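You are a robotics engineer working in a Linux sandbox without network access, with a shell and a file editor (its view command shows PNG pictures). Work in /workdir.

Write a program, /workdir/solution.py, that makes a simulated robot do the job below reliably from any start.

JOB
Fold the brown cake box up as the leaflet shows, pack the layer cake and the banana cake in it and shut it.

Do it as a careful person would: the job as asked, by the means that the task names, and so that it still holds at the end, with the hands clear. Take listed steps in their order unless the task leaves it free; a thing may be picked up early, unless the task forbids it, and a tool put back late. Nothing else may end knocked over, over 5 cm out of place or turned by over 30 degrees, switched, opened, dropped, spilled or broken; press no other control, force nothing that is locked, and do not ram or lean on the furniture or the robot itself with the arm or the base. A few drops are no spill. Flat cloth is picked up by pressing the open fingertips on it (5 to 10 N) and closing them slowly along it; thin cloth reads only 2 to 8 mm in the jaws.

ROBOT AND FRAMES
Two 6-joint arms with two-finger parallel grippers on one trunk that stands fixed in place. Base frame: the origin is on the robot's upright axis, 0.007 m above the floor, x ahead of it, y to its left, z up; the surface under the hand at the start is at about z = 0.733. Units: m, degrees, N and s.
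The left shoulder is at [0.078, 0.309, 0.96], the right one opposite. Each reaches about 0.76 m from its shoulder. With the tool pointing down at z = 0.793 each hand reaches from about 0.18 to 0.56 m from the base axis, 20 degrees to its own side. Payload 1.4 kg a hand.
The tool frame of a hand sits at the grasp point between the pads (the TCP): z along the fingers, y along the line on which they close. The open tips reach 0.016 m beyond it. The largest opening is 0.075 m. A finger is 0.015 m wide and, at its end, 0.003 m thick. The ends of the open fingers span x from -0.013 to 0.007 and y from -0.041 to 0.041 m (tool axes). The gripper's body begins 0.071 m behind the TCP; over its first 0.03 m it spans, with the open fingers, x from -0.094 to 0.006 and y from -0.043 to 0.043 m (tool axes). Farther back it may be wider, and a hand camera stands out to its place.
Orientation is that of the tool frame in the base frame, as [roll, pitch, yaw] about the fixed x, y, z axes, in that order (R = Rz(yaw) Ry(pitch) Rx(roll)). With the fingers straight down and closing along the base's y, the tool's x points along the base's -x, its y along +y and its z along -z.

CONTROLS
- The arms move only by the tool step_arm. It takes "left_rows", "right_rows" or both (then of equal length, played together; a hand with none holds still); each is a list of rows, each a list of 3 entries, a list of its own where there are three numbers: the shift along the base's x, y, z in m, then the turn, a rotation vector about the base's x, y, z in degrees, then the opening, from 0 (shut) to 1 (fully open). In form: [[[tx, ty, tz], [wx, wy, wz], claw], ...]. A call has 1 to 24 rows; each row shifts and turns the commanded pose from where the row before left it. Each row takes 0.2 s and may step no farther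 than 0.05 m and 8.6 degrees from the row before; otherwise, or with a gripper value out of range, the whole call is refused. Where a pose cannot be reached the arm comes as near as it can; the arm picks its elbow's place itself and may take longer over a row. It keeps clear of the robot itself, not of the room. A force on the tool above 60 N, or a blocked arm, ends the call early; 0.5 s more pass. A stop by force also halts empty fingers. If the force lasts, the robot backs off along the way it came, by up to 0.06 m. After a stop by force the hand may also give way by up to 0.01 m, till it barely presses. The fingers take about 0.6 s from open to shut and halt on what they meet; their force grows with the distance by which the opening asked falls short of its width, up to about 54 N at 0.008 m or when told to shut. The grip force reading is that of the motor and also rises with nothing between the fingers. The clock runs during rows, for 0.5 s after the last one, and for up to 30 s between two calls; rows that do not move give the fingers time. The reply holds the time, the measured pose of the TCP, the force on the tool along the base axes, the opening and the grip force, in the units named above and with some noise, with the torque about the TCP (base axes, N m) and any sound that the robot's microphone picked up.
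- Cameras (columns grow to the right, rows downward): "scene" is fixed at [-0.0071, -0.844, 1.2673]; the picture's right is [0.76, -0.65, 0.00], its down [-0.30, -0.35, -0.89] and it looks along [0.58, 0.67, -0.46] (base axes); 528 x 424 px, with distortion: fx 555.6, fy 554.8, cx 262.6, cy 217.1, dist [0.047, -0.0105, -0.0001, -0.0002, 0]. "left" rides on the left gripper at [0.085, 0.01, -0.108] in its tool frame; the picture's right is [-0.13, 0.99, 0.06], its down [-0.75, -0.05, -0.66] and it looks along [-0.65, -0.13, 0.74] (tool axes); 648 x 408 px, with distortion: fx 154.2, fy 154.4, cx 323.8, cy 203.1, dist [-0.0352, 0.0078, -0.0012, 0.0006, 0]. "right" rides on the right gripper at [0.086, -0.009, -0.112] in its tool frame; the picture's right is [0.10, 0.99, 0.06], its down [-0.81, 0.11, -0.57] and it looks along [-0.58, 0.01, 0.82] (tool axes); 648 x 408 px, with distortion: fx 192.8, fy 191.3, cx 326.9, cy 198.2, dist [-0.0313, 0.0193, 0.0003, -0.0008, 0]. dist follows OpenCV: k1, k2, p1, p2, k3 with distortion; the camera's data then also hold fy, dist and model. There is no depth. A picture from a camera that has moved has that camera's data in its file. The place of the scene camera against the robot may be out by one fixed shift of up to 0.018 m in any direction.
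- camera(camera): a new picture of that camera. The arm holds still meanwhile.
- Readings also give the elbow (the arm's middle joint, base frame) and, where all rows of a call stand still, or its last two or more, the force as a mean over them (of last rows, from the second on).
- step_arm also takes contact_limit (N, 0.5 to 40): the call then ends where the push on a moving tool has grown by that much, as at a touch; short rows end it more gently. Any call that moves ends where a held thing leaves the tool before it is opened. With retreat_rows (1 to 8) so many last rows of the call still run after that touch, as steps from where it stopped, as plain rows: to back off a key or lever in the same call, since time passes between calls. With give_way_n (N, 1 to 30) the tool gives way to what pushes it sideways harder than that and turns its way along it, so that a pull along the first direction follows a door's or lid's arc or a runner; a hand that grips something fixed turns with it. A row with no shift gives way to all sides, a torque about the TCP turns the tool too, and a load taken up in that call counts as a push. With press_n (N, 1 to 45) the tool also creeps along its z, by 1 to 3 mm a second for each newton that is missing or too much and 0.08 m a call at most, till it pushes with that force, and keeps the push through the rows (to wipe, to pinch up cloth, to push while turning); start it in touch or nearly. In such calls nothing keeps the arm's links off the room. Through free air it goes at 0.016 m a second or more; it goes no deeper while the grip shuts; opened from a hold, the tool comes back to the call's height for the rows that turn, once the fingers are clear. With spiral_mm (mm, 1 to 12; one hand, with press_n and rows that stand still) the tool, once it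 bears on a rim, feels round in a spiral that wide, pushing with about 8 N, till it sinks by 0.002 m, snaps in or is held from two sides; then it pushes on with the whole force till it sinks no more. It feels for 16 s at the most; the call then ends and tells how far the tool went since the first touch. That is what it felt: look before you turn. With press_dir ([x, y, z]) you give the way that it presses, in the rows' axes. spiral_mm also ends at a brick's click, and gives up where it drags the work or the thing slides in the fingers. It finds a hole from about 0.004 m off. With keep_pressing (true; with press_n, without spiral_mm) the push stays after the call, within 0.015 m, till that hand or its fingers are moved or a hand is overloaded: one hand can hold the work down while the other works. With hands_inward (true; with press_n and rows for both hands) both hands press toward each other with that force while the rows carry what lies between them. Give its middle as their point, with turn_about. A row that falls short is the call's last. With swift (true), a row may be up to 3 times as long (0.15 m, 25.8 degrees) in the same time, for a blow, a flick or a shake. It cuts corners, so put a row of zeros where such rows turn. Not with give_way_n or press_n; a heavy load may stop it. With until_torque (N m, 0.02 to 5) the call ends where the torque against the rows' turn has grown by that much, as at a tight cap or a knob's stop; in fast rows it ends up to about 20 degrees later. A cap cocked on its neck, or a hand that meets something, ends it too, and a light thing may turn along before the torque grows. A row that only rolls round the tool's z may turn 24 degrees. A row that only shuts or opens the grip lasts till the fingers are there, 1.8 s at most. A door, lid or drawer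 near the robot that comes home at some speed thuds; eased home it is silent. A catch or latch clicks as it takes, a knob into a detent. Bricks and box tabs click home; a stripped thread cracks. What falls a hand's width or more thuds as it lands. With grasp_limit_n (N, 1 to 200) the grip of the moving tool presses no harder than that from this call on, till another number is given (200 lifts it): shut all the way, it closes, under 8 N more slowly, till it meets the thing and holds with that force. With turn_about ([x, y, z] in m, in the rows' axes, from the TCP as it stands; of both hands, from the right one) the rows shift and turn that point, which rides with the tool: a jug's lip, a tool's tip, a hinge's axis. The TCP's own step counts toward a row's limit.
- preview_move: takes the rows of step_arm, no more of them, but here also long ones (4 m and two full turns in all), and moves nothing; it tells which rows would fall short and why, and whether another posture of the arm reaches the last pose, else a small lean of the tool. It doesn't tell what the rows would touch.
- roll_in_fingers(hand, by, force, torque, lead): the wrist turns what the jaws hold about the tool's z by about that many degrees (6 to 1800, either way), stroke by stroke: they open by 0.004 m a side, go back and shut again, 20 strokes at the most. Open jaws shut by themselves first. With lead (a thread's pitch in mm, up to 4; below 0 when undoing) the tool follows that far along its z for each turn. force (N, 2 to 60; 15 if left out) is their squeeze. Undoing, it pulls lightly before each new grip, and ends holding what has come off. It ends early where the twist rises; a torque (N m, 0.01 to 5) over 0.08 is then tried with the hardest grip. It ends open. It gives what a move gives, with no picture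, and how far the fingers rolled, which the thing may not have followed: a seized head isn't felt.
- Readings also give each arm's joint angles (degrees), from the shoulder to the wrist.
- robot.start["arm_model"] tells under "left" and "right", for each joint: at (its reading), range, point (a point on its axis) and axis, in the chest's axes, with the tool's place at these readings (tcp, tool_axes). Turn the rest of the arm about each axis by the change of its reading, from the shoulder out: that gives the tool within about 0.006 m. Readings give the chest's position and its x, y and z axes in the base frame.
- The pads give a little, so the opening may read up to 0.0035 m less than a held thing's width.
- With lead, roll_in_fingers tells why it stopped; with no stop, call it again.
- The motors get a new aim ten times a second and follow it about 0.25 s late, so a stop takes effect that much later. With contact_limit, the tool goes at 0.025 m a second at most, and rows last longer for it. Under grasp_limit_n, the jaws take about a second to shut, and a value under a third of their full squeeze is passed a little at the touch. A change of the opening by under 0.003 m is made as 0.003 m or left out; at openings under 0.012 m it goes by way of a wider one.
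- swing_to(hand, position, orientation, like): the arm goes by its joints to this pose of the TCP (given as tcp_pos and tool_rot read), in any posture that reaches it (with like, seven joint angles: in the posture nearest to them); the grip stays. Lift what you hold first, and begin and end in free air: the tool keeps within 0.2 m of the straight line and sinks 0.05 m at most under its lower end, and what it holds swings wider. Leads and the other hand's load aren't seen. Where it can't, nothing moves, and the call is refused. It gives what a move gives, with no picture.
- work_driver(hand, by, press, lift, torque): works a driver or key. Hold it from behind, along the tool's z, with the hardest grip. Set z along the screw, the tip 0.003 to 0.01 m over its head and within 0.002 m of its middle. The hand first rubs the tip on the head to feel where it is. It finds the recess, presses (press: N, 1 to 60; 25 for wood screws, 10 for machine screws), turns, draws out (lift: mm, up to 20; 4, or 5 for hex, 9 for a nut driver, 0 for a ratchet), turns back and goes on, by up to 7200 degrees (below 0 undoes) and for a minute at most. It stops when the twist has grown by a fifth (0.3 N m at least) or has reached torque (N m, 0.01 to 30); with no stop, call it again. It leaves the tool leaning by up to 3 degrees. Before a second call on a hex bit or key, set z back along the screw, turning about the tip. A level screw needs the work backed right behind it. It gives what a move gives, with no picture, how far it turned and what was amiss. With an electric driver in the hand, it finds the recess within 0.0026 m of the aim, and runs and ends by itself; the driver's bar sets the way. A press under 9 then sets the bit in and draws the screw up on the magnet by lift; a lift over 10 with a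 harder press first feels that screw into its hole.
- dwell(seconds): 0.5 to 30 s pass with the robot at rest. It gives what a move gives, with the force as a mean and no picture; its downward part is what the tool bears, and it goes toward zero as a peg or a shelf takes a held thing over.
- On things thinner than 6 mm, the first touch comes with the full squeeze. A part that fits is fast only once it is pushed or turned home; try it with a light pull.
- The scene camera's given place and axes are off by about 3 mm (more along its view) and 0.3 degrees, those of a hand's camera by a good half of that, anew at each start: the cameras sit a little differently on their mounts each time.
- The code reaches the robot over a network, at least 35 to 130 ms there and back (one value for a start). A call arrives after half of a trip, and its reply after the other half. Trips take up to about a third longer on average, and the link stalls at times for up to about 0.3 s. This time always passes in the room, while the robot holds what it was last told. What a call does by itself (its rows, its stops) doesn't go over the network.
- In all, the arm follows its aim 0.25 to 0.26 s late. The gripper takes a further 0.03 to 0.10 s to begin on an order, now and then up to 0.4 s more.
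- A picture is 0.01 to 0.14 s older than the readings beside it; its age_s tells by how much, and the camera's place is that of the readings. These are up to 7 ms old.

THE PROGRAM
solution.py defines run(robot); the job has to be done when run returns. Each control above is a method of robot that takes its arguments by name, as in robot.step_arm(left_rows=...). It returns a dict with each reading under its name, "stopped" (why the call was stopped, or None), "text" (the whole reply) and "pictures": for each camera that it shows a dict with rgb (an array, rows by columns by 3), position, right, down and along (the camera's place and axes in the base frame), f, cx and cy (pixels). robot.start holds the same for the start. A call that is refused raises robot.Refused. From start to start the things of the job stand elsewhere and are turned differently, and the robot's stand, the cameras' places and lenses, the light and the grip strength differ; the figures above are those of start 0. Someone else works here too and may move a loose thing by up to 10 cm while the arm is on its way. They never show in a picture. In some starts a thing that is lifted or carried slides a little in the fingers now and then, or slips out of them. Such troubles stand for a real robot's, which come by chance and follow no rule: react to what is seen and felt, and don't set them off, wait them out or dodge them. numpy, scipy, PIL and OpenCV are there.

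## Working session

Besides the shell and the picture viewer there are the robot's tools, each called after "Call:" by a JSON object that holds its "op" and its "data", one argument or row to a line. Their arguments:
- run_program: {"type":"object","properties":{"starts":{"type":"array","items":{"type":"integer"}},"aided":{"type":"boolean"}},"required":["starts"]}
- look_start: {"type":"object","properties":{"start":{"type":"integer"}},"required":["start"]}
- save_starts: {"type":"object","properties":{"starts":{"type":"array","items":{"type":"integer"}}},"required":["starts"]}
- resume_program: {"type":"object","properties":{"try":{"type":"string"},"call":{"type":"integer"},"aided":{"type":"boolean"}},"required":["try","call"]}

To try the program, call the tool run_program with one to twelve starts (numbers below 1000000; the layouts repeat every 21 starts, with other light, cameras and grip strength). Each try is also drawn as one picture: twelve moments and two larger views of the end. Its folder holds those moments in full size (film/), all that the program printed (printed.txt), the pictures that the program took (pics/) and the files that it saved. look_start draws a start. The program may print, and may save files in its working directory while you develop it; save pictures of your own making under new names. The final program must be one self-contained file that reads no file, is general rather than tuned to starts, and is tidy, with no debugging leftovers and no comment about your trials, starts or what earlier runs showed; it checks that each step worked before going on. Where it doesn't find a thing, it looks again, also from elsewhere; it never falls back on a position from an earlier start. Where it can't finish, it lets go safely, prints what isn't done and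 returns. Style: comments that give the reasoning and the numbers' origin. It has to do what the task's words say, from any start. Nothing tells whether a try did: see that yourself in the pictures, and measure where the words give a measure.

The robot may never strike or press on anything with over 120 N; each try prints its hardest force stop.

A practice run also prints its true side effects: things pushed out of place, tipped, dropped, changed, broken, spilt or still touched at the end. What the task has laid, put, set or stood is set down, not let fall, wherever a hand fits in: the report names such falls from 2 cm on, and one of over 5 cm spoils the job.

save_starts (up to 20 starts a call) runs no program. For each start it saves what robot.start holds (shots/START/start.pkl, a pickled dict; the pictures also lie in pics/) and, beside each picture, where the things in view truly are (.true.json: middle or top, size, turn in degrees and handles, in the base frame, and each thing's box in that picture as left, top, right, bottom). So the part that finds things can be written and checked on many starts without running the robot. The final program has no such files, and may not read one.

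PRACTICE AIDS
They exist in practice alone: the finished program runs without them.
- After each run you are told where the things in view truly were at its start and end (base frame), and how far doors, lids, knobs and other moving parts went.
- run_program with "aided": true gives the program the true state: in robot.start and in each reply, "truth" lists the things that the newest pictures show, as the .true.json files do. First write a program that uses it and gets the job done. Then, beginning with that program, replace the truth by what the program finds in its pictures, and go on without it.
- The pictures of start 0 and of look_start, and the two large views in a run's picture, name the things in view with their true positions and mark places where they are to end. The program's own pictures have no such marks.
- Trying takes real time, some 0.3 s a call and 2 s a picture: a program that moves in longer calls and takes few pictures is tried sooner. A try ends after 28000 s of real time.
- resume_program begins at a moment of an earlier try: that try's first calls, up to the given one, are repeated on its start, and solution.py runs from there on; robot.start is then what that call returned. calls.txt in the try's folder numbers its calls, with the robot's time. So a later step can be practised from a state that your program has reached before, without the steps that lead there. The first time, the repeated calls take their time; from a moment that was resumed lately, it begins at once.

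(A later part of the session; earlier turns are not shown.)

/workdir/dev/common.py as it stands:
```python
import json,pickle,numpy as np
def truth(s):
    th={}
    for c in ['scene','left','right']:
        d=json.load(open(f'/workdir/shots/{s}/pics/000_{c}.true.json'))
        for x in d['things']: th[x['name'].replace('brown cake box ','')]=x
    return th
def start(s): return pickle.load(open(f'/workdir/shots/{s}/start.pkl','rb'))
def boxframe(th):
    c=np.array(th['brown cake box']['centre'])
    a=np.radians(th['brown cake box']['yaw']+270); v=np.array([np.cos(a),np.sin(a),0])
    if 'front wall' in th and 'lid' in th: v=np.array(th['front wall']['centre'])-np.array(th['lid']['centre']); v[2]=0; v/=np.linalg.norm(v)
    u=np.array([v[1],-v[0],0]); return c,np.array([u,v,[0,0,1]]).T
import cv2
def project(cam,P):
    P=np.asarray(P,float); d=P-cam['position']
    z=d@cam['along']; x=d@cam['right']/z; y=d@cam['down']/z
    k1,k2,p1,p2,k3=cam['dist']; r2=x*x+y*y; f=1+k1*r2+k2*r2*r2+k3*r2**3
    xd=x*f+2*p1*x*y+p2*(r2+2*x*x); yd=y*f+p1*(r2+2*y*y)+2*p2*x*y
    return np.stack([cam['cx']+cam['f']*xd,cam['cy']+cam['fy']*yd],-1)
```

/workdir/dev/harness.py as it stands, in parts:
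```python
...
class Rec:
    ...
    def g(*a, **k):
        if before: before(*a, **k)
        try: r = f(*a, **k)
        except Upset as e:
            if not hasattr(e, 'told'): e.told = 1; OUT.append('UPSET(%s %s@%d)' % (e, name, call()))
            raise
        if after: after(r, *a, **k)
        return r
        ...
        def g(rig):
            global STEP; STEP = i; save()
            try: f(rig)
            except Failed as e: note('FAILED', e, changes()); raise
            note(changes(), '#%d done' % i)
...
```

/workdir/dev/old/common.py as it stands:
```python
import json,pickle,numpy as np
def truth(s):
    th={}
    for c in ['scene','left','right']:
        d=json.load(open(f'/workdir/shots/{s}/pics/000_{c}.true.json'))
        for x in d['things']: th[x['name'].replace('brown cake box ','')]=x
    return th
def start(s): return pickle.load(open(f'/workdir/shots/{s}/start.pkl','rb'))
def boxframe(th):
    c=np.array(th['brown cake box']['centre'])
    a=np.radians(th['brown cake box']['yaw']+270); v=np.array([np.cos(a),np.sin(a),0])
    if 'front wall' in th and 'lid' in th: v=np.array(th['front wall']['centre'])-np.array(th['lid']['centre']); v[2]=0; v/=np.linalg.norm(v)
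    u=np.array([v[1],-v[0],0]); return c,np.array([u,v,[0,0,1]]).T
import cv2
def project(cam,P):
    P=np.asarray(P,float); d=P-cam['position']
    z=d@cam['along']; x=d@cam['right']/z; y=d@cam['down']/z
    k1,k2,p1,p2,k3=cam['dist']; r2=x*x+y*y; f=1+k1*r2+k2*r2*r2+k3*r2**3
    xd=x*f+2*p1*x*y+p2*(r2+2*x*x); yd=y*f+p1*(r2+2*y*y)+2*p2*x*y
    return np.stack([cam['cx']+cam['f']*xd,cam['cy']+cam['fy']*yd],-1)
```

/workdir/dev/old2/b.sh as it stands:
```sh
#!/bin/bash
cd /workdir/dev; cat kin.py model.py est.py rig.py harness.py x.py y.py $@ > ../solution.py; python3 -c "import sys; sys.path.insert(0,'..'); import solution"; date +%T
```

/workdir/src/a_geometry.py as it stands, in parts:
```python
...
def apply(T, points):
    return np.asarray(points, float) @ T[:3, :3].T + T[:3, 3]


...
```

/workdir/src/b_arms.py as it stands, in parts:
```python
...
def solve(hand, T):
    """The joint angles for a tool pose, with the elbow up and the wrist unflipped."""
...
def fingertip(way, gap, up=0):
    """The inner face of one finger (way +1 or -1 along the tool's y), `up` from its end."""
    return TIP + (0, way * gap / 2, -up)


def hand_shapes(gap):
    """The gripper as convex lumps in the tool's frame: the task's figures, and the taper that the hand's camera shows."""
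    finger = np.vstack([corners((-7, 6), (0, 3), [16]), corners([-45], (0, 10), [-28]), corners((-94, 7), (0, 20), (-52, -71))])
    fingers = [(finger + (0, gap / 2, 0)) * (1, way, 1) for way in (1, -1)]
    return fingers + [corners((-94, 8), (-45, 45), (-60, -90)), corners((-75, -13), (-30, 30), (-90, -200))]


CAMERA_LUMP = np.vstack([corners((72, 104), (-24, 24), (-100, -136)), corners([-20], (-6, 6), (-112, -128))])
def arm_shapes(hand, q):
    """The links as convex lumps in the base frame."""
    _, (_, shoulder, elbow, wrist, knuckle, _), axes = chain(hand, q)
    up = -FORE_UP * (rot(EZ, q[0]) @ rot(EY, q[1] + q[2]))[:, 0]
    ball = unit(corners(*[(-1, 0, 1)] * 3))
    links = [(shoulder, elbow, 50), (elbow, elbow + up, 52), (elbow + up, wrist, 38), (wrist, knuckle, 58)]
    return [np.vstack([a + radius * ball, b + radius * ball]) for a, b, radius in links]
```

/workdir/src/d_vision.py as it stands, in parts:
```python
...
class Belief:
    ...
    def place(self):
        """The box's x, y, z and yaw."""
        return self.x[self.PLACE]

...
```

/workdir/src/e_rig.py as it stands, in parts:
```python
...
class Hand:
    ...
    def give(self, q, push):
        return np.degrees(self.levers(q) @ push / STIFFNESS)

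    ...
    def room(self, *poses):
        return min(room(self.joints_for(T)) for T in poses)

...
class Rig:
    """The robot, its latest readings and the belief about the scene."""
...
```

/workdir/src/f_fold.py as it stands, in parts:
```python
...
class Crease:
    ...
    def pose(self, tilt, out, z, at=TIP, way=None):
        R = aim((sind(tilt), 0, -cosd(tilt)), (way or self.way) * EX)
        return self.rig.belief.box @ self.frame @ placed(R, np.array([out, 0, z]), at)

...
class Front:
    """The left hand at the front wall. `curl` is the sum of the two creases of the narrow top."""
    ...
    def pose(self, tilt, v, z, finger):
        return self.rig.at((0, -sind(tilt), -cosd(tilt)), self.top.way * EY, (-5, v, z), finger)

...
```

```bash
cd /workdir/dev; ./py tr.py 071 left 608 642 front top inner "near front ear" "far front ear" "near side" "far side"| cut -c1-100
```

```text
608 7 g75 w75 0N -1,83,37 -1,29,88 F -2,-6,-2 | 90.5 29.7 64.5 90.2 90.7 86.7 86.2  
609 2 g52 w52 1N -4,83,36 -4,44,70 F 1,-4,-3 | 90.4 29.7 64.5 90.1 90.6 86.7 86.2  
610 3 g40 w40 1N -1,83,31 -1,56,60 F -1,-2,-3 | 90.4 31.2 68.1 90.1 90.7 86.7 86.3  
611 2 g28 w28 2N -1,85,31 -1,66,51 F -1,-3,-5 | 86.7 41.6 93.3 89.2 89.2 86.8 86.4  
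612 10 g28 w29 10N -1,80,30 -2,61,52 F -3,1,-21 | 86.8 46.5 91.0 89.2 89.2 86.8 86.6  
613 1 g38 w39 9N -2,81,12 -3,54,40 F -4,3,-18 | 87.3 49.7 92.4 89.3 89.3 87.0 86.9  
614 dw w39 8N -3,81,12 -4,54,40 F -2,3,-19 | 87.1 52.0 90.5 89.3 89.3 87.2 87.2  
615 12 g38 w38 2N -2,88,18 -2,62,47 F -2,0,0 | 84.9 40.7 90.3 89.1 89.1 87.2 87.2  
616 10 g38 w38 2N -6,87,22 -6,61,50 F 0,0,-1 | 82.6 39.3 85.4 88.8 88.8 87.2 87.2  STOP
617 st w38 1N -6,87,21 -6,61,49 F 0,-1,0 | 82.4 39.3 85.1 88.8 88.8 87.2 87.2  
618 10 g38 w38 1N -10,88,31 -10,52,44 F 3,-3,-1 | 85.0 38.7 84.1 89.1 89.1 87.0 87.2  
619 7 g37 w37 1N -11,87,33 -11,49,33 F 4,-3,-2 | 89.5 41.3 91.2 89.6 89.6 87.0 87.2  
620 2 g35 w33 1N -5,84,28 -5,51,27 F 0,-2,-3 | 90.0 43.5 99.3 89.8 89.6 87.2 87.2  
621 1 g31 w30 1N -4,82,21 -4,52,21 F 0,-1,-4 | 90.3 45.4 104.7 90.2 90.0 87.3 87.3  
622 1 g31 w30 2N -5,83,17 -5,53,17 F 0,-1,-4 | 90.4 46.5 105.9 90.3 90.2 87.3 87.4  
623 1 g33 w33 1N -6,84,8 -6,51,8 F 2,-2,-3 | 88.3 45.2 104.8 89.4 89.4 87.2 87.3  
624 1 g33 w33 2N -5,84,3 -5,51,3 F 1,-2,-3 | 88.3 44.7 104.9 89.4 89.4 87.3 87.3  
625 1 g33 w33 2N -5,84,3 -5,51,3 F 1,-2,-4 | 88.3 44.7 104.9 89.4 89.4 87.3 87.3  
626 3 g23 w22 3N -1,82,4 -1,60,4 F -2,0,0 | 89.8 45.6 117.9 89.6 89.6 87.3 87.4  
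627 1 g23 w22 1N 5,81,4 5,59,5 F -6,4,2 | 89.8 45.7 118.0 89.6 89.6 87.3 87.4  
628 1 g0 w8 53N -1,82,4 -1,74,4 F -2,1,0 | 90.6 55.8 123.4 90.0 90.0 87.5 87.6  
629 8 g0 w8 52N -11,88,3 -11,79,3 F 5,-4,-3 | 90.5 59.3 120.2 89.9 89.9 87.8 87.8  
630 dw w8 53N -7,85,3 -7,76,3 F 2,-2,-2 | 90.5 59.4 120.1 89.9 89.9 87.8 87.8  
631 1 g23 w23 1N -8,88,6 -8,65,6 F 3,-2,0 | 89.4 50.1 112.9 89.6 89.6 87.8 87.8  
632 1 g23 w23 1N 1,84,11 1,61,11 F -4,2,3 | 89.4 49.5 113.5 89.6 89.6 87.8 87.8  
633 1 g23 w23 1N 1,83,21 1,59,22 F -3,3,0 | 89.2 47.3 112.2 89.5 89.5 87.8 87.8  
634 1 g0 w10 14N -13,91,20 -13,81,20 F 6,-5,0 | 90.6 54.0 123.0 90.0 90.0 87.7 87.8  
635 8 g0 w9 8N -4,82,20 -4,73,20 F -1,1,0 | 90.5 59.4 120.0 90.0 90.0 87.8 87.9  
636 dw w9 8N -7,85,20 -7,76,20 F 2,-2,-1 | 90.5 59.4 119.9 90.0 90.0 87.9 87.9  
637 12 g0 w8 37N -1,78,22 -1,70,22 F -1,0,-26 | 90.5 59.8 119.7 90.0 90.0 87.9 87.9  
638 12 g13 w12 4N -9,86,19 -9,74,19 F 2,-2,1 | 90.4 54.5 120.5 89.9 89.9 87.9 87.9  
639 1 g75 w75 1N -3,112,20 -3,37,20 F -2,1,0 | 55.3 33.4 71.1 87.7 86.1 86.8 87.8  
640 2 g75 w75 0N 0,116,74 0,42,73 F -2,1,1 | 52.1 33.4 71.0 87.7 85.6 86.8 87.8  
641 10 g75 w75 0N -73,385,156 -110,320,157 F -5,0,-1 | 52.1 33.4 71.0 87.7 85.6 86.8 87.8  
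```

```bash
cd /workdir/dev; cat > t_x.py <<'E'
from ld import *
st=start(17)
class R: start=st
rig=Rig(R)
for spot in ((410,-20),(420,-30),(400,-10),(425,-45)):
  rig.belief.place[:]=*spot,737,0; w=Front(rig)
  for skew in (0,):
    o=[]
    for tilt in (50,58,65,70,75,80):
        T=w.pose(tilt,83,20,fingertip(w.top.way,40)); q=solve('left',T); rig.left.contact=fingertip(-w.top.way,40,10); g=rig.left.give(q,np.array([0,-3,-25.]))
        low=apply(T,np.vstack(hand_shapes(40)+[CAMERA_LUMP]))[:,2].min()-737
        print(spot,tilt,q.round(),g.round(),round(room(q)),round(room(q+g)),round(low), round(min(s[:,2].min() for s in arm_shapes('left',q)[-2:])-737))
E
./py t_x.py
```

```text
(410, -20) 50 [-16.  46. 105.  11.  47. -24.] [ -1.   7.   3.   2. -19.   4.] 9 9 18 95
(410, -20) 58 [-13.  48. 107.   5.  56. -24.] [ -1.   7.   3.   2. -21.   5.] 9 9 17 76
(410, -20) 65 [-12.  51. 108.  -2.  63. -26.] [ -1.   7.   3.   2. -22.   5.] 9 10 17 57
(410, -20) 70 [-11.  53. 109.  -9.  67. -29.] [ -1.   6.   3.   3. -22.   6.] 9 10 17 43
(410, -20) 75 [-10.  56. 110. -18.  72. -33.] [ -1.   6.   2.   3. -21.   6.] 9 10 16 29
(410, -20) 80 [ -9.  59. 112. -32.  77. -42.] [ -1.   6.   2.   4. -20.   6.] 10 10 9 13
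(420, -30) 50 [-17.  48. 101.  12.  47. -25.] [ -1.   7.   3.   3. -19.   4.] 8 9 18 95
(420, -30) 58 [-14.  50. 104.   5.  55. -26.] [ -1.   7.   3.   3. -21.   5.] 9 9 17 76
(420, -30) 65 [-13.  52. 105.  -3.  62. -28.] [ -1.   7.   3.   3. -22.   5.] 9 9 17 57
(420, -30) 70 [-12.  54. 107. -10.  67. -31.] [ -1.   7.   3.   4. -22.   6.] 9 9 17 43
(420, -30) 75 [-11.  57. 108. -20.  72. -36.] [ -1.   7.   3.   4. -21.   6.] 9 9 16 29
(420, -30) 80 [-10.  60. 109. -34.  76. -46.] [ -1.   7.   2.   5. -19.   6.] 9 10 9 13
(400, -10) 50 [-15.  44. 108.  11.  48. -22.] [ -1.   6.   3.   2. -19.   4.] 9 10 18 95
(400, -10) 58 [-12.  47. 110.   5.  56. -22.] [ -1.   6.   3.   2. -21.   5.] 9 10 17 76
(400, -10) 65 [-10.  49. 111.  -2.  63. -24.] [ -1.   6.   3.   2. -22.   5.] 10 10 17 57
(400, -10) 70 [ -9.  52. 112.  -8.  68. -26.] [ -1.   6.   2.   2. -22.   6.] 10 10 17 43
(400, -10) 75 [ -8.  54. 113. -16.  73. -30.] [ -1.   6.   2.   2. -22.   6.] 10 10 16 29
(400, -10) 80 [ -8.  58. 114. -29.  77. -38.] [ -1.   6.   2.   3. -21.   6.] 10 10 9 13
(425, -45) 50 [-19.  49.  99.  11.  47. -28.] [ -1.   7.   4.   3. -19.   4.] 8 9 18 95
(425, -45) 58 [-16.  51. 102.   3.  54. -29.] [ -1.   7.   3.   4. -20.   5.] 9 9 17 76
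(425, -45) 65 [-15.  53. 104.  -5.  61. -32.] [ -1.   7.   3.   4. -21.   5.] 9 9 17 57
(425, -45) 70 [-14.  55. 105. -13.  66. -35.] [ -1.   7.   3.   5. -21.   6.] 9 9 17 43
(425, -45) 75 [-13.  58. 107. -24.  70. -41.] [ -1.   7.   3.   6. -20.   6.] 9 9 16 29
(425, -45) 80 [-12.  62. 108. -39.  74. -51.] [ -1.   7.   3.   7. -17.   6.] 9 9 9 13
```

```bash
cd /workdir; ls; ls src dev; wc -l src/*; cat dev/b.sh; cat dev/x.py
```

```text
dev
pics
runs
shots
solution.py
src
start0
dev:
b.sh
ck.py
ckpt.py
common.py
cv.py
cw.py
ed.py
harness.py
ld.py
lg.py
mock.py
mocks.sh
mont.py
n.sh
old
old2
ov.py
ov2.py
pic.py
py
s.py
st.py
t_boxed.py
t_cake.py
t_cal.py
t_col.py
t_err.py
t_find.py
t_g3.py
t_g4.py
t_g5.py
t_g6.py
t_g7.py
t_g8.py
t_gl.py
t_gl2.py
t_gl3.py
t_grasp.py
t_grip.py
t_grip2.py
t_lid.py
t_shape.py
t_sig.py
t_survey.py
t_sv.py
t_top.py
t_track.py
t_x.py
tab.py
top.py
tr.py
trb.py
x.py

src:
a_geometry.py
b_arms.py
c_blank.py
d_vision.py
e_rig.py
f_fold.py
g_cakes.py
h_lid.py
i_run.py
  107 src/a_geometry.py
  103 src/b_arms.py
   71 src/c_blank.py
  439 src/d_vision.py
  262 src/e_rig.py
  414 src/f_fold.py
  217 src/g_cakes.py
  177 src/h_lid.py
   34 src/i_run.py
 1824 total
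#!/bin/bash
# b.sh [final | extra files]: builds solution.py, with the development harness unless "final"
cd /workdir/dev; if [ "$1" = final ]; then cat ../src/[a-y]_*.py; else cat ../src/[a-y]_*.py harness.py $@; fi > ../solution.py; python3 -c "import sys; sys.path.insert(0,'..'); import solution"; date +%T
_st, _sq, _n = Front.set_top, Front.squeeze, [0]
def _set(self):
    _n[0] += 1
    if _n[0] > 2: raise Failed('enough')
    if _n[0] > 1: _st(self)
def _squeeze(self, z, f):
    if _n[0] > 1: _sq(self, z, f)
    else: self.hand.move(gap=25, push=NONE); self.hand.move(gap=JAWS); raise Upset
Front.set_top, Front.squeeze = _set, _squeeze
```

```bash
cd /workdir; cat src/f_fold.py
```

```text
# ---------------------------------------------------------------- folding

# Fingers that point down reach about 480 from their arm's foot, less than the blank spans. So the box is slid between
# spots: out where a near crease is well on the table, in for the far ones, and midway between the arms for the front.
NEAR_SPOT, FAR_SPOT, FRONT_SPOT, LID_SPOT = (450, -170), (418, -230), (410, -20), (458, 0)


def find_box(rig):
    views = [View(name, rig.reply["pictures"][name], rig.reply) for name in ("scene", "right", "left")]
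    for i in tries(4, "the flat box is not to be seen clearly"):
        if belief := find_blank(views):
            rig.belief = belief
            if calibrate(rig):
                return
        for hand in rig.hands:
            point = np.array([400, (-250, -120, -380)[i % 3] + 350 * (hand is rig.left), 0.0])
            hand.overlook(point, hand.facing(point), 200)
        views = [rig.view(name) for name in ("scene", "right", "left")]


def calibrate(rig):
    """Each hand pictures the blank in postures that move every joint, which pins its errors down. Gives whether it did."""
    def learn(camera):
        fit, (share,) = rig.belief.fitted([rig.view(camera)], WIDE)
        rig.belief = fit if share > FITS else rig.belief
        return share > FITS

    postures = [(0, -10, 0, 150, 60), (75, -5, 25, 90, 40), (50, -25, -25, 120, 50), (0, -30, 0, 110, 20),
                (-75, -5, -25, 90, 40), (-50, -25, 25, 80, 80), (0, 15, 0, 80, 100)]
    for hand in rig.hands:
        hand.goal = hand.tool
    rig.right.rest()
    watched = learn("scene")
    for hand in rig.hands:
        fits = 0
        for yaw, pitch, roll, height, back in postures:
            point = rig.belief.place[:3] + (0, 90 * SIDE[hand.name], height)
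            poses = [pose(hand.facing(point, yaw, pitch, roll), point + d * hand.facing(point)[:, 0]) for d in range(back, 400, 10)]
            hand.move(next((T for T in poses if hand.room(T) > 4), max(poses, key=hand.room)), speed=200)
            fits += learn(hand.name)
        hand.rest()
        if fits < 4:
            return False
    # Had the blank been moved meanwhile, its move would have gone into the arms' errors.
    if watched and not learn("scene"):
        return False
    rig.belief.freeze()
    return True


class Crease:
    """A hand at a crease that lies on the table, with its jaws closing across it.

    Places are `out` from the crease and `z` above it; `tilt` leans the fingertips outward. The inner finger stands on
    the fixed side and pins the blank, while the outer finger works the panel.
    """

    def __init__(self, hand, name, along, length):
        self.hand, self.rig, self.length, self.span = hand, hand.rig, length, min(JAWS, length + 22)
        _, at, axis, _ = PANELS[name]
        self.frame = pose(np.column_stack([np.cross(EZ, axis), -axis, EZ]), at + np.abs(axis) * along)
        self.room, self.way = max((hand.room(*[self.pose(tilt, out, 0, TIP, way) for tilt in (0, 28) for out in (-20, 20)]), way)
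                                  for way in (1, -1))

    def pose(self, tilt, out, z, at=TIP, way=None):
        R = aim((sind(tilt), 0, -cosd(tilt)), (way or self.way) * EX)
        return self.rig.belief.box @ self.frame @ placed(R, np.array([out, 0, z]), at)

    def inner(self, tilt, out, z, gap):
        return self.pose(tilt, out, z, fingertip(-self.way, gap))

    def outer(self, tilt, out, z, gap, up=0):
        return self.pose(tilt, out, z, fingertip(self.way, gap, up))

    def look(self, out):
        """Low angles show best from beyond the panel's edge, upright ones from inside. The camera is 85 beside the tool."""
        T = self.pose(0, out, 0) @ shift(-45, 0, 0)
        return self.rig.look(self.hand, *apply(inv(self.rig.belief.box), T[:3, 3])[:2], T[:3, :3])

    def straddle(self):
        """Brings the outer finger down beside the panel's edge. The tilt is the card's thickness over the open jaws."""
        self.hand.travel(self.outer(-2.3, self.length + 4, 6, self.span), self.span)
        self.hand.settle()

    def stroke(self, seconds):
        """Lifts a flat panel, which has nothing to grip: the outer finger takes its edge by friction and rocks up."""
        hand, length, span = self.hand, self.length, self.span
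        self.straddle()
        hand.contact = fingertip(-self.way, span - 25)
        hand.move(self.outer(-2.3, length + 4, 0, span), push=[NONE, -32 * EZ])
        hand.contact = fingertip(-self.way, span - 7)
        hand.move(self.inner(-2.3, length + 7 - span, 3, span - 6), 0, grasp_limit_n=16)  # under 13 N the edge slips
        gap = max(hand.width, length)
        hand.move([self.inner(tilt, length - gap, 3, gap) for tilt in np.linspace(5, 28, 5)])
        self.rig.dwell(seconds)
        # The jaws open before the push ends, or the panel would spring the blank away.
        hand.gap = width = max(hand.width, 40)
        out = length - gap
        hand.move([self.inner(28, out, 3, width), self.inner(28, out, 3, width + 5), self.inner(28, out + 4, 5, JAWS), self.inner(28, out + 10, 45, JAWS)],
                  [width + 3, width + 6, JAWS, JAWS], [-25 * EZ, -14 * EZ, NONE, NONE], grasp_limit_n=200)

    def stand_up(self, angle):
        """Levers a lifted panel upright between the closing jaws."""
        hand, length = self.hand, self.length
        self.straddle()
        hand.move(self.outer(0, length * cosd(angle) + 1, 3, length + 6), length + 6, -6 * EZ)
        up = length * sind(angle) - 3  # where the edge meets the outer finger, and stays
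        angles = np.linspace(angle, 90, 12)
        gaps = list((up * cosd(angles) + CARD) / sind(angles))
        hand.move([self.outer(0, length * cosd(a) + CARD / 2 * sind(a), length * sind(a), gap, up) for a, gap in zip(angles, gaps)],
                  gaps, [(a / 20 - 7) * EZ for a in angles], speed=60)

    def bend(self, held, seconds):
        """Shuts the jaws on a standing panel and turns it about its crease."""
        hand = self.hand
        hand.move(gap=0)
        out, _, z = apply(inv(self.rig.belief.box @ self.frame) @ hand.tool, TIP)
        arc = [self.pose(tilt, out - z * sind(tilt), z * cosd(tilt)) for tilt in np.linspace(0, held - 90, int(held - 80) // 9)]
        hand.move(arc, push=-2.5 * EZ)  # enough to keep the crease on the table
        self.rig.dwell(seconds)
        hand.move(arc[-2::-1])
        hand.move(self.inner(0, out, z, 40), 40, NONE, speed=20)  # slowly, as the jaws follow late

    def press_over(self, angle, held, force):
        """Folds a standing panel far over and holds it there, so that it springs back less."""
        # The farther in the inner finger stands, the longer the outer one's lever can be at a tilt of 28 degrees.
        hand, pin = self.hand, min(60, JAWS - 9 - self.length * cosd(angle))
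        lever, inward = 0.49 * pin, -(self.rig.belief.box @ self.frame)[:3, 0]

        def pinned(tilt, gap):
            return self.inner(tilt, -pin, 3, gap), gap

        def folded(a):
            reach = pin + lever * cosd(a) + CARD / 2 * sind(a), lever * sind(a) - CARD / 2 * (1 + cosd(a))
            return pinned(bearing(*reach), np.hypot(*reach))

        hand.travel(self.inner(0, -pin, 8, JAWS), JAWS)
        hand.settle()
        hand.contact = fingertip(-self.way, 50)
        hand.move(*pinned(0, JAWS), push=[NONE, -22 * EZ])
        hand.move(*map(list, zip(*[pinned(0, gap) for gap in np.linspace(JAWS, pin + 4, 5)[1:]])))
        hand.contact = fingertip(-self.way, 30)
        path = [pinned(tilt, pin * cosd(tilt) + 2) for tilt in (7, 14, 21)] + [folded(a) for a in np.linspace(120, held, 5)]
        hand.move(*map(list, zip(*path[:-1])))
        hand.contact = TIP
        hand.move(*path[-1], force * (0.12 * inward - EZ))  # straight down, the finger would slide off the slope
        self.rig.dwell(8)
        hand.move(*map(list, zip(*path[::-1], pinned(0, 60))), -22 * EZ)
        hand.move(push=NONE)


def fold_up(rig, name, places, length, least, spot=None, force=25):
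    """Folds a flat panel till it rests at `least` degrees or more, choosing each move by the angle that it has.
    The box is kept on its spot meanwhile: under slick pads it creeps, and the table's edge is near."""
    # Card held for 8 s springs back to 0.64 of the angle, less 7 degrees; under load the hand falls 4 degrees short.
    hand, held = rig.right, (least + 2 + 7) / 0.64 + 4

    def handiest():
        return max((Crease(hand, name, along, length) for along in places), key=lambda crease: min(crease.room, 3.5))

    def measured():
        for _ in range(2):
            low = rig.belief.folds[name] < 45
            if low == (handiest().look(100 if low else -80)[name] < 45):
                break
            rig.belief.expect(name, None, 15)
        return rig.belief.folds[name]

    levered = False
    for _ in tries(12, f"the {name} does not stay up"):
        if (angle := measured()) >= least:
            return
        if spot:
            slide_box(rig.right, spot)
        crease, levered = handiest(), 21 < angle < 48 and not (levered and angle < 30)
        with attempt(hand):
            if angle < 30 and not levered:
                rig.belief.expect(name, angle + 10, 10)
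                crease.stroke(1)
            elif levered:
                rig.belief.expect(name, 60, 20)
                crease.stand_up(angle - 4)  # a finger that expects the edge too high comes down on top of it
                crease.bend(118, 3)
            elif held < 156 and hand.room(crease.pose(held - 90, -20, 10)) > 3:  # farther over, the hand meets the base
                rig.belief.expect(name, 86, 12)
                hand.travel(crease.pose(0, 0, 24), JAWS)
                crease.bend(held, 8)
                held += 2
            else:
                rig.belief.expect(name, 88, 12)
                crease.press_over(angle, held + 4, force)
                held = min(168, held + 2)
        for ear in (child for child in CREASES if PANELS[child][0] == name):
            rig.belief.expect(ear, None, 8)  # the table bends the ears back while their side rises


def slide_box(hand, spot):
    """Slides the box square to the robot onto a spot, by its upright near side."""
    rig, v = hand.rig, 55 if hand.name == "left" else -20
    target = lying(*spot, rig.belief.place[2], 0)
    for _ in tries(5, "the box does not slide into reach"):
        start = rig.belief.box
        if norm(rig.belief.place[:2] - spot) < 12 and abs(rig.belief.place[3]) < 4:
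            return

        def grip(way):
            return placed(aim(-EZ, way * EX), np.array([-HALF_U, v, 14]))

        G = grip(hand.way_round(lambda way: [start @ grip(way), target @ grip(way)]))
        with attempt(hand):
            hand.travel(start @ G, JAWS)
            hand.move(gap=0)
            hand.move([blend(start, target, t) @ shift(0, 0, 3) @ G for t in (0.25, 0.5, 0.75, 1)], speed=80)
            hand.move(push=hand.needed(4))
            hand.move(gap=60, push=NONE)
            rig.belief.place[[0, 1, 3]] = *spot, 0
        rig.look(hand, 0, v - 20)


def hold(hand, u, v, force):
    """Pins the blank with shut fingers that lean away from the other hand."""
    side = SIDE[hand.name]
    hand.travel(hand.rig.at((0.2, -0.7 * side, -1), side * EX, (u, v, 17)), 0)
    hand.move(shift(0, 0, -12) @ hand.goal, push=-2 * EZ, speed=15)  # stiff fingers on card make a hard knock
    hand.move(push=-force * EZ)


def fold_ear(hand, name):
    """Grips an ear from above and swings it far enough in to spring back square."""
    rig, su, sv = hand.rig, 1 if "far" in name else -1, 1 if "front" in name else -1
    held = 149 if "front" in name else 154  # a front ear past square would be in the inner wall's way

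    def grip(angle, way, radius=47, outward=0):
        along = np.array([-su * sind(angle), sv * cosd(angle), 0])
        across = np.cross(along, EZ)
        return rig.at(-EZ, way * across, (su * HALF_U, sv * EAR_V, 32) + radius * along + su * sv * outward * across)

    for _ in tries(3, f"the {name} cannot be gripped"):
        rig.belief.expect(name, None, 10)
        start = max(0, rig.look(hand, 30 * su, 130 * sv)[name]) + 15
        way = hand.way_round(lambda way: [grip(angle, way) for angle in (start, 80, held)])
        with attempt(hand):
            # Seen edge-on, an ear hardly shows, so the jaws gather it from as far as 40 degrees outward.
            hand.travel(grip(start, way, 40, 16), JAWS)
            hand.move([grip(start, way, 40, 8), grip(start, way, 40), grip(start, way)], [50, 25, 10])
            hand.move(gap=0)
            if not 1 < hand.width < 7:
                raise Upset
            hand.move([grip(angle, way) for angle in np.linspace(start, held, 18)], push=-3 * EZ)
            rig.dwell(6)
            hand.move([grip(angle, way) for angle in np.linspace(held, 90, 8)], push=NONE)
            hand.move(gap=25)
            return rig.belief.expect(name, 90, 2)


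def fold_sides(rig):
    """The near side is finished last: while it still leans out, the hand that bends the far one has room above it."""
    side = (0, -55, 55), 53.4
    fold_up(rig, "near side", *side, 48)
    slide_box(rig.right, FAR_SPOT)
    fold_up(rig, "far side", *side, 84, FAR_SPOT)
    slide_box(rig.right, NEAR_SPOT)
    fold_up(rig, "near side", *side, 84, NEAR_SPOT, force=38)


def fold_ears(rig):
    slide_box(rig.right, FAR_SPOT)
    rig.right.rest()
    hold(rig.left, 0, 175, 15)
    for name in ("far back ear", "near back ear"):
        fold_ear(rig.right, name)
    rig.right.rest()
    make_room(rig)
    slide_box(rig.right, FRONT_SPOT)
    hold(rig.right, 0, -200, 15)
    for name in ("far front ear", "near front ear"):
        fold_ear(rig.left, name)


class Front:
    """The left hand at the front wall. `curl` is the sum of the two creases of the narrow top."""
    FACE = HALF_V + CARD / 2

    def __init__(self, rig):
        self.rig, self.hand = rig, rig.left
        self.top = Crease(rig.left, "top", -10, 58.7)  # the edge between the two tabs

    @property
    def locked(self):
        """The proof is a click from each of the two tabs."""
        return self.rig.heard.count("click") >= 2

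    def pose(self, tilt, v, z, finger):
        return self.rig.at((0, -sind(tilt), -cosd(tilt)), self.top.way * EY, (-5, v, z), finger)

    @staticmethod
    def inner_wall(front, curl, r):
        """The v and z of a point on the inner wall's outer face, r from its crease."""
        return outside("inner", 0, INNER_V + r, front=front, top=curl / 2, inner=curl / 2)[1:]

    def swing_up(self, curl):
        """Slips the fingers under the lifted inner wall and pushes it up; the front wall follows till it meets the ears."""
        hand = self.hand
        hand.travel(self.pose(58, 212, 30, TIP), 0)
        hand.move(self.pose(58, 202, 4, TIP))
        hand.settle()
        hand.move([self.pose(58, v, 1, TIP) for v in (198, 183)], push=-1.5 * EZ, speed=50)
        for front, r, tilt, gap in ((5, 40, 56, 0), (12, 37, 52, 0), (20, 35, 48, 0), (30, 33, 42, 0), (40, 32, 36, 0), (50, 32, 32, 40),
                                    (60, 32, 32, 75), (70, 32, 32, 75), (80, 32, 32, 75), (88, 32, 32, 75), (90, 32, 32, 75)):
            push, hand.contact = hand.needed(9), fingertip(-self.top.way, gap)
            hand.move(self.pose(tilt, *self.inner_wall(front, curl + (85 - curl) * front / 90, r), hand.contact), gap, push, speed=60)

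    def push_up(self):
        """Pushes a front wall that has sprung half open back against the ears, with the outer finger."""
        finger = fingertip(self.top.way, JAWS)
        self.hand.travel(self.pose(42, 150, 33, finger), JAWS, 120)
        self.hand.contact = finger
        self.hand.move([self.pose(42, v, 33, finger) for v in (110, self.FACE)], push=[NONE, -6 * self.rig.belief.box[:3, 1]], speed=60)

    def set_top(self):
        """Backs the front wall with the outer finger and presses the inner one flat on the top's inner edge. That sinks
        the ears and sets the crease that will spring the tabs down; else the inner wall might do all the bending."""
        hand, inward = self.hand, -self.rig.belief.box[:3, 1]
        # The jaws open under the load, so that the pad's friction helps. Closing, it would jam the crease.
        for tilt, gap, z, down in ((40, 52, 30, 0), (48, 40, 30, 2), (50, 28, 34, 5), (50, 28, 34, 28), (50, 38, 26, 28)):
            hand.contact = fingertip(-self.top.way, gap, 15)
            hand.move(self.pose(tilt, self.FACE, z, fingertip(self.top.way, gap)), gap, (5 if down < 5 else 3) * inward - down * EZ, speed=40)
            if hand.squeeze > 40:  # the front wall has stayed open, and the jaws have the inner one by its edge
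                raise Upset
        self.rig.dwell(6)
        self.hand.move(push=NONE)

    def roll_in(self):
        """The inner finger rolls the inner wall down and squeezes its tabs home."""
        hand = self.hand
        for angle, r in ((120, 32), (135, 40), (145, 45), (152, 47), (152, 47)):
            v, z = self.inner_wall(90, angle, r)
            reach = self.FACE - v, max(0, z - 28)
            push, hand.contact = hand.needed(8), fingertip(self.top.way, np.hypot(*reach))
            hand.move(self.pose(bearing(*reach), self.FACE, min(z, 28), hand.contact), np.hypot(*reach), push, speed=40)
        # The tabs rub along the base and have to lift the inner wall by their length. So the squeeze acts at the very
        # bottom, and rocking the jaws keeps their friction from holding the wall down.
        for z in (12, 3, 3):
            hand.move(self.pose(0, self.FACE, z, fingertip(self.top.way, 33)), 33, hand.needed(25))
        for _ in range(4):
            if hand.width > 3 * CARD + 2:
                self.squeeze(4, 200)
        if not self.locked:  # the tabs stand over their slots, and the slipping pads drag them down
            self.squeeze(20, 14)
            hand.move(push=-30 * EZ)
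        hand.move(gap=hand.width + 5, push=NONE, grasp_limit_n=200)
        hand.move(gap=JAWS)

    def squeeze(self, z, force):
        """Takes both walls between the fingertips at a height, and rocks them."""
        hand, poses = self.hand, [self.pose(tilt, self.FACE, z, fingertip(self.top.way, 12)) for tilt in (8, 0)]
        hand.move(gap=23, push=NONE, grasp_limit_n=200)
        hand.move(poses[1])
        for _ in range(3):
            if abs(hand.miss[2]) > 4:
                hand.move(push=hand.needed(12))
        hand.move(gap=0, grasp_limit_n=force)
        hand.move(poses, push=-2 * EZ, speed=30)
        self.rig.dwell(2)

    def press_top(self):
        """Presses on the top, for tabs that stand over their slots. Set askew, the fingers' ends span its width."""
        T = self.rig.at(-EZ, self.top.way * (EX + EY), (-5, 78, WALL))
        self.hand.travel(shift(0, 0, 12) @ T, 0)
        self.hand.settle()
        self.hand.move(T, push=[-2 * EZ, -30 * EZ], speed=20)
        self.hand.move(push=NONE)


def fold_front(rig):
    work, rig.heard = Front(rig), ""
    for _ in tries(12, "the front wall does not lock"):
        folds = work.top.look(90) if rig.belief.folds["front"] < 20 else rig.look(rig.left, -30, 70)
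        front, curl = folds["front"], folds["top"] + folds["inner"]
        with attempt(rig.left, rig.right):
            if front > 80:  # it would have sprung open, had its tabs not caught in their slots
                work.press_top()
            else:
                if not rig.right.push.any() or norm(apply(inv(rig.belief.box) @ rig.right.tool, TIP)) > 50:
                    rig.left.rest()
                    hold(rig.right, 0, -20, 22)
                if front < 20 and curl < 10:
                    rig.belief.expect("top", folds["top"] + 4, 6)
                    work.top.stroke(4)
                    continue
                for name, angle, sigma in (("front", 70, 20), ("top", 55, 10), ("inner", 80, 20)):
                    rig.belief.expect(name, angle, sigma)
                work.swing_up(curl) if front < 20 else work.push_up()
                work.set_top()
                work.roll_in()
        rig.left.rest()
        if work.locked:
            break
        rig.right.rest()
    for name, angle in (("front", 89.5), ("top", 82), ("inner", 97.5)):  # where the slots hold the inner wall
        rig.belief.expect(name, angle, 0.5)


def fold_wings_and_flap(rig):
    # The wings must lean in a little to pass inside the sides. The flap is left short of square: its spring against
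    # the front wall is all that keeps the lid shut.
    for end, spot in (("far", FRONT_SPOT), ("near", LID_SPOT)):
        rig.belief.expect(end + " side", None, 3)
        rig.look(rig.right, 0, -40)
        slide_box(rig.right, spot)
        fold_up(rig, end + " wing", [-228], 45.2, max(92, rig.belief.folds[end + " side"] + 3), spot)
    fold_up(rig, "flap", [0], 45.8, 48, LID_SPOT)
```

```bash
cd /workdir; cat src/e_rig.py
```

```text
# ---------------------------------------------------------------- moving

# The joints are springs, so a push is made by ordering a hand beyond its goal. All three figures come from comparing
# orders, readings and pictures under load.
STIFFNESS = np.array([80e3, 80e3, 80e3, 10e3, 10e3, 10e3])  # N mm a radian
FRICTION = np.array([0.06, 0.22, 0.1, 0.08, 0.1, 0.1])  # degrees by which a joint comes to rest behind its order
FLEX = 0.15  # the links give by this share of the joints' give, unseen by the motors
MOST_GIVE = 24  # degrees; from about 28 on, the robot takes a joint for blocked and backs off
CLEAR = 75  # travelling height of a hand's lowest point; the walls stand 55 high


class Upset(Failed):
    """A move was stopped or missed its hold. The step may be tried again after a new look."""


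def tries(count, what):
    """Numbers the tries at something, and gives up after the last."""
    yield from range(count)
    raise Failed(what)


@contextmanager
def attempt(*hands):
    """Frees the hands if the moves within are upset."""
    try:
        yield
    except Upset:
        for hand in hands:
            with suppress(Upset):
                hand.let_go()


class Hand:
    """One arm, steered by where its tool truly is and by the push that it should exert at its point of contact."""

    def __init__(self, rig, name):
        self.rig, self.name = rig, name
        self.command = self.goal = read_pose(name, rig.reply)
        self.gap, self.push, self.contact = JAWS, NONE, TIP
        self.ordered, self.lead = read_joints(name, rig.reply), np.zeros(6)

    @property
    def width(self):
        return 1000 * self.rig.reply[self.name + "_grip_width"]

    @property
    def squeeze(self):
        return self.rig.reply[self.name + "_grip_force"]

    @property
    def tool(self):
        q = read_joints(self.name, self.rig.reply)
        return self.rig.belief.correction(self.name, q, slack=-FLEX * self.give(q, self.push)) @ read_pose(self.name, self.rig.reply)

    @property
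    def miss(self):
        return apply(self.goal, self.contact) - apply(self.tool, self.contact)

    def levers(self, q):
        """How far the point of contact moves for a radian of each joint."""
        T, points, axes = chain(self.name, q)
        return np.cross(axes, apply(T, self.contact) - points)

    def give(self, q, push):
        return np.degrees(self.levers(q) @ push / STIFFNESS)

    def needed(self, limit):
        """The push that would take up most of what a loaded fingertip now misses its goal by."""
        J = self.levers(read_joints(self.name, self.rig.reply))
        push = self.push + 0.8 * np.linalg.solve(J.T @ (J / STIFFNESS[:, None]) + 0.7 * np.eye(3), self.miss)
        return push * min(1, limit / (norm(push) + 1e-9))

    def joints_for(self, T):
        q = solve(self.name, T)
        for _ in range(2):
            q = solve(self.name, inv(self.rig.belief.correction(self.name, q)) @ T)
        return q

    def room(self, *poses):
        return min(room(self.joints_for(T)) for T in poses)

    def way_round(self, poses_for):
        """The jaws are alike, so each grip can be made two ways round (1 or -1). Gives the one that suits the joints."""
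        return max((1, -1), key=lambda way: self.room(*poses_for(way)))

    def order(self, T, push):
        q = self.joints_for(T)
        if (q != np.clip(q, LOW, HIGH)).any():  # at a joint's stop the tilt gives way, not the fingertip's place
            tilted = chain(self.name, np.clip(q, LOW, HIGH))[0][:3, :3]
            q = solve(self.name, placed(tilted, apply(chain(self.name, q)[0], self.contact), self.contact))
        q = q + np.clip(self.give(q, push), -MOST_GIVE, MOST_GIVE)
        self.lead, self.ordered = np.clip(self.lead + 2 * (q - self.ordered), -FRICTION, FRICTION), q
        return chain(self.name, np.clip(q + self.lead, LOW, HIGH))[0]

    def rebase(self):
        """In free air, takes the measured pose for the ordered one, which cancels the arm's sag."""
        self.command = chain(self.name, solve(self.name, read_pose(self.name, self.rig.reply)) + self.lead)[0]

    def move(self, path=None, gap=None, push=None, speed=150, **options):
        """Goes through poses, openings and pushes. Each is a list of waypoints, one value, or None to keep it."""
        legs = max(len(value) if isinstance(value, list) else 1 for value in (path, gap, push))
        lists = [value if isinstance(value, list) else [now if value is None else value] * legs
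                 for value, now in ((path, self.goal), (gap, self.gap), (push, self.push))]
        steps = []
        for T, opening, force in zip(*lists):
            rows = max(1, norm((T - self.goal)[:3, 3]) / (0.2 * speed), norm(force - self.push) / 2.5,
                       norm(turn_between(self.goal, T)) / min(7.5, 0.08 * speed))
            steps += [(blend(self.goal, T, t), self.gap + t * (opening - self.gap), self.push + t * (force - self.push))
                      for t in np.linspace(0, 1, int(np.ceil(rows)) + 1)[1:]]
            self.goal, self.gap, self.push = T, opening, force
        self.play(steps, options)

    def rows_for(self, steps):
        """As many of the steps as fit in a call, as rows, and the step that each row belongs to."""
        rows, owners = [], []
        for i, (T, gap, push) in enumerate(steps):
            order = self.order(T, push)
            stride, turn = (order - self.command)[:3, 3], turn_between(self.command, order)
            parts = 1 + int(max(norm(stride) / 49, norm(turn) / 8.5))
            if len(rows) + parts > 24:
                break
            rows += [[(stride / parts / 1000).tolist(), (turn / parts).tolist(), float(np.clip(gap / JAWS, 0, 1))]] * parts
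            owners += [i] * parts
            self.command = order
        return rows, owners

    def play(self, steps, options):
        while steps:
            rows, owners = self.rows_for(steps)
            self.rig.take(self.rig.robot.step_arm(**{self.name + "_rows": rows}, **options))
            reply, done = self.rig.reply, owners[-1] + 1
            if reply["stopped"]:
                for hand in self.rig.hands:
                    hand.command = read_pose(hand.name, reply)
                if "left the tool" not in reply["stopped"]:
                    raise Upset(f"the {self.name} hand was stopped")
                # A card that turns in the jaws counts as having left them, which is harmless. But the stop drops
                # the orders of both hands, so the other one has to take up its push again.
                if self.rig.other(self).push.any():
                    self.rig.other(self).move()
                row = re.search(r"row (\d+)", reply["stopped"])
                done = owners[min(int(row[1]), len(owners)) - 1 if row else -1]
            short = re.search(r"short by ([\d.]+) m", reply["text"])
            if short and float(short[1]) > 0.015:
                raise Upset(f"the {self.name} hand fell short")
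            steps = steps[done:]

    def settle(self, within=1.5):
        """Repeats the order till the hand, in free air, is where it should be."""
        for _ in range(3):
            if norm(self.miss) > within:
                self.rebase()
                self.move()

    def lower(self, T):
        """Sinks to a pose in stages, each making up for the last one's miss. Gives whether nothing held it up."""
        start, stages = self.goal, 1 + int(norm((T - self.goal)[:3, 3]) / 12)
        for stage in range(stages):
            self.rebase()
            self.move(blend(start, T, (stage + 1) / stages), speed=35)
            if stage and self.miss[2] < -9:  # the first stage may only take up the joints' play
                return False
        return True

    def raised(self, T, height):
        """The pose lifted until the whole hand is at least so high above the table."""
        lowest = apply(T, np.vstack(hand_shapes(JAWS) + [CAMERA_LUMP]))[:, 2].min()
        return shift(0, 0, max(0, self.rig.belief.place[2] + height - lowest)) @ T

    def travel(self, T, gap=None, height=CLEAR):
        """Goes up, across and down, each in a call of its own so that no corner is cut."""
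        if self.push.any():
            self.move(push=NONE)
        self.contact = TIP
        A, B = self.raised(self.goal, height), self.raised(T, height)
        if A[2, 3] > self.goal[2, 3] + 1:
            self.move(A)
        self.rebase()
        # Across by the joints, so that the wrist turns the way that its stops allow.
        a, b = solve(self.name, A), solve(self.name, B)
        way = [self.raised(chain(self.name, q)[0], height) for q in np.linspace(a, b, int(np.abs(b - a).max() / 20) + 2)[1:-1]]
        self.move(way + [B], gap, speed=200)
        if B[2, 3] > T[2, 3]:
            self.settle(3)
            self.move(T, speed=120)

    def overlook(self, point, R, height=120):
        """Opens the hand above a point, or as near as the arm gets, so that its camera sees what lies around it."""
        T = pose(R, (*point[:2], self.rig.belief.place[2] + height))
        easy = unit((point - foot(self.name)) * (1, 1, 0)) * 330 + foot(self.name)
        poses = [shift(*(easy - point)[:2] * t, 0) @ T for t in np.linspace(0, 1, 21)]
        self.travel(next((P for P in poses if self.room(P) > 3), poses[-1]), JAWS)

    def facing(self, point, yaw=0, pitch=0, roll=0):
        """Tool axes with the fingers down and the camera looking along the arm toward a point, or turned from there."""
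        return rot(EZ, bearing(*(point - foot(self.name))[:2])) @ rot(EY, pitch) @ rot(EX, roll) @ rot(EZ, yaw) @ DOWN

    def rest(self, height=CLEAR):
        """Stands aside, with the camera turned toward the work."""
        side = SIDE[self.name]
        self.travel(pose(rot(EZ, -30 * side) @ DOWN, (320, 380 * side - 40, self.rig.belief.place[2] + 170)), JAWS, height)

    def let_go(self):
        """Drops all push, opens a little and draws the fingers back, from wherever the hand has got to."""
        self.goal, self.push = self.tool, NONE
        self.move(gap=min(JAWS, self.width + 14), grasp_limit_n=200)
        self.move(shift(0, 0, 15) @ self.goal @ shift(0, 0, -35), speed=80)


class Rig:
    """The robot, its latest readings and the belief about the scene."""

    def __init__(self, robot):
        self.robot, self.reply, self.belief, self.heard = robot, robot.start, Belief(), ""
        self.belief.place[2] = TABLE_Z
        self.cakes, self.views = {}, []
        self.cake_squeeze = 4.6  # lifts a cake unless the pads are very slick; it dents from 7 N on
        self.hands = self.left, self.right = Hand(self, "left"), Hand(self, "right")

    def other(self, hand):
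        return self.right if hand is self.left else self.left

    def take(self, reply):
        self.reply = reply
        self.heard += str(reply.get("heard") or "")

    def dwell(self, seconds):
        self.take(self.robot.dwell(seconds=seconds))

    def view(self, name):
        return View(name, self.robot.camera(camera=name)["pictures"][name], self.reply)

    def at(self, fingers, closing, point, at=TIP):
        """The tool pose with its point `at` on a point of the box; the two directions are in the box's frame too."""
        return self.belief.box @ placed(aim(fingers, closing), np.asarray(point, float), at)

    def track(self, views):
        """Fits the box to pictures, the first of which must agree. Failing that, allows for its having been moved."""
        moved = self.belief
        for turn in range(3):
            if turn == 2:
                moved = Belief(self.belief.x, self.belief.cov)
                moved.place[:] = self.belief.jostled(50).fitted(views, WIDE)[0].place
            fit, shares = moved.jostled(10).fitted(views[:1] if turn == 1 else views)
            if shares[0] > FITS:
                self.belief = fit
                return True
        return False

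    def look(self, hand, u=0, v=0, R=None, height=120):
        """Measures the box from above its point (u, v), or else from elsewhere. Gives the creases' angles."""
        for du, dv, dz in ((0, 0, 0), (0, 0, 70), (-50, 60, 50), (30, -60, 30)):
            point = apply(self.belief.box, (u + du, v + dv, 0))
            with attempt(hand):
                hand.overlook(point, hand.facing(point) if R is None else R, height + dz)
            self.views = [self.view(hand.name), self.view("scene")]
            if self.track(self.views):
                return self.belief.folds
            R = None
        raise Failed("the box does not look as it should")
```

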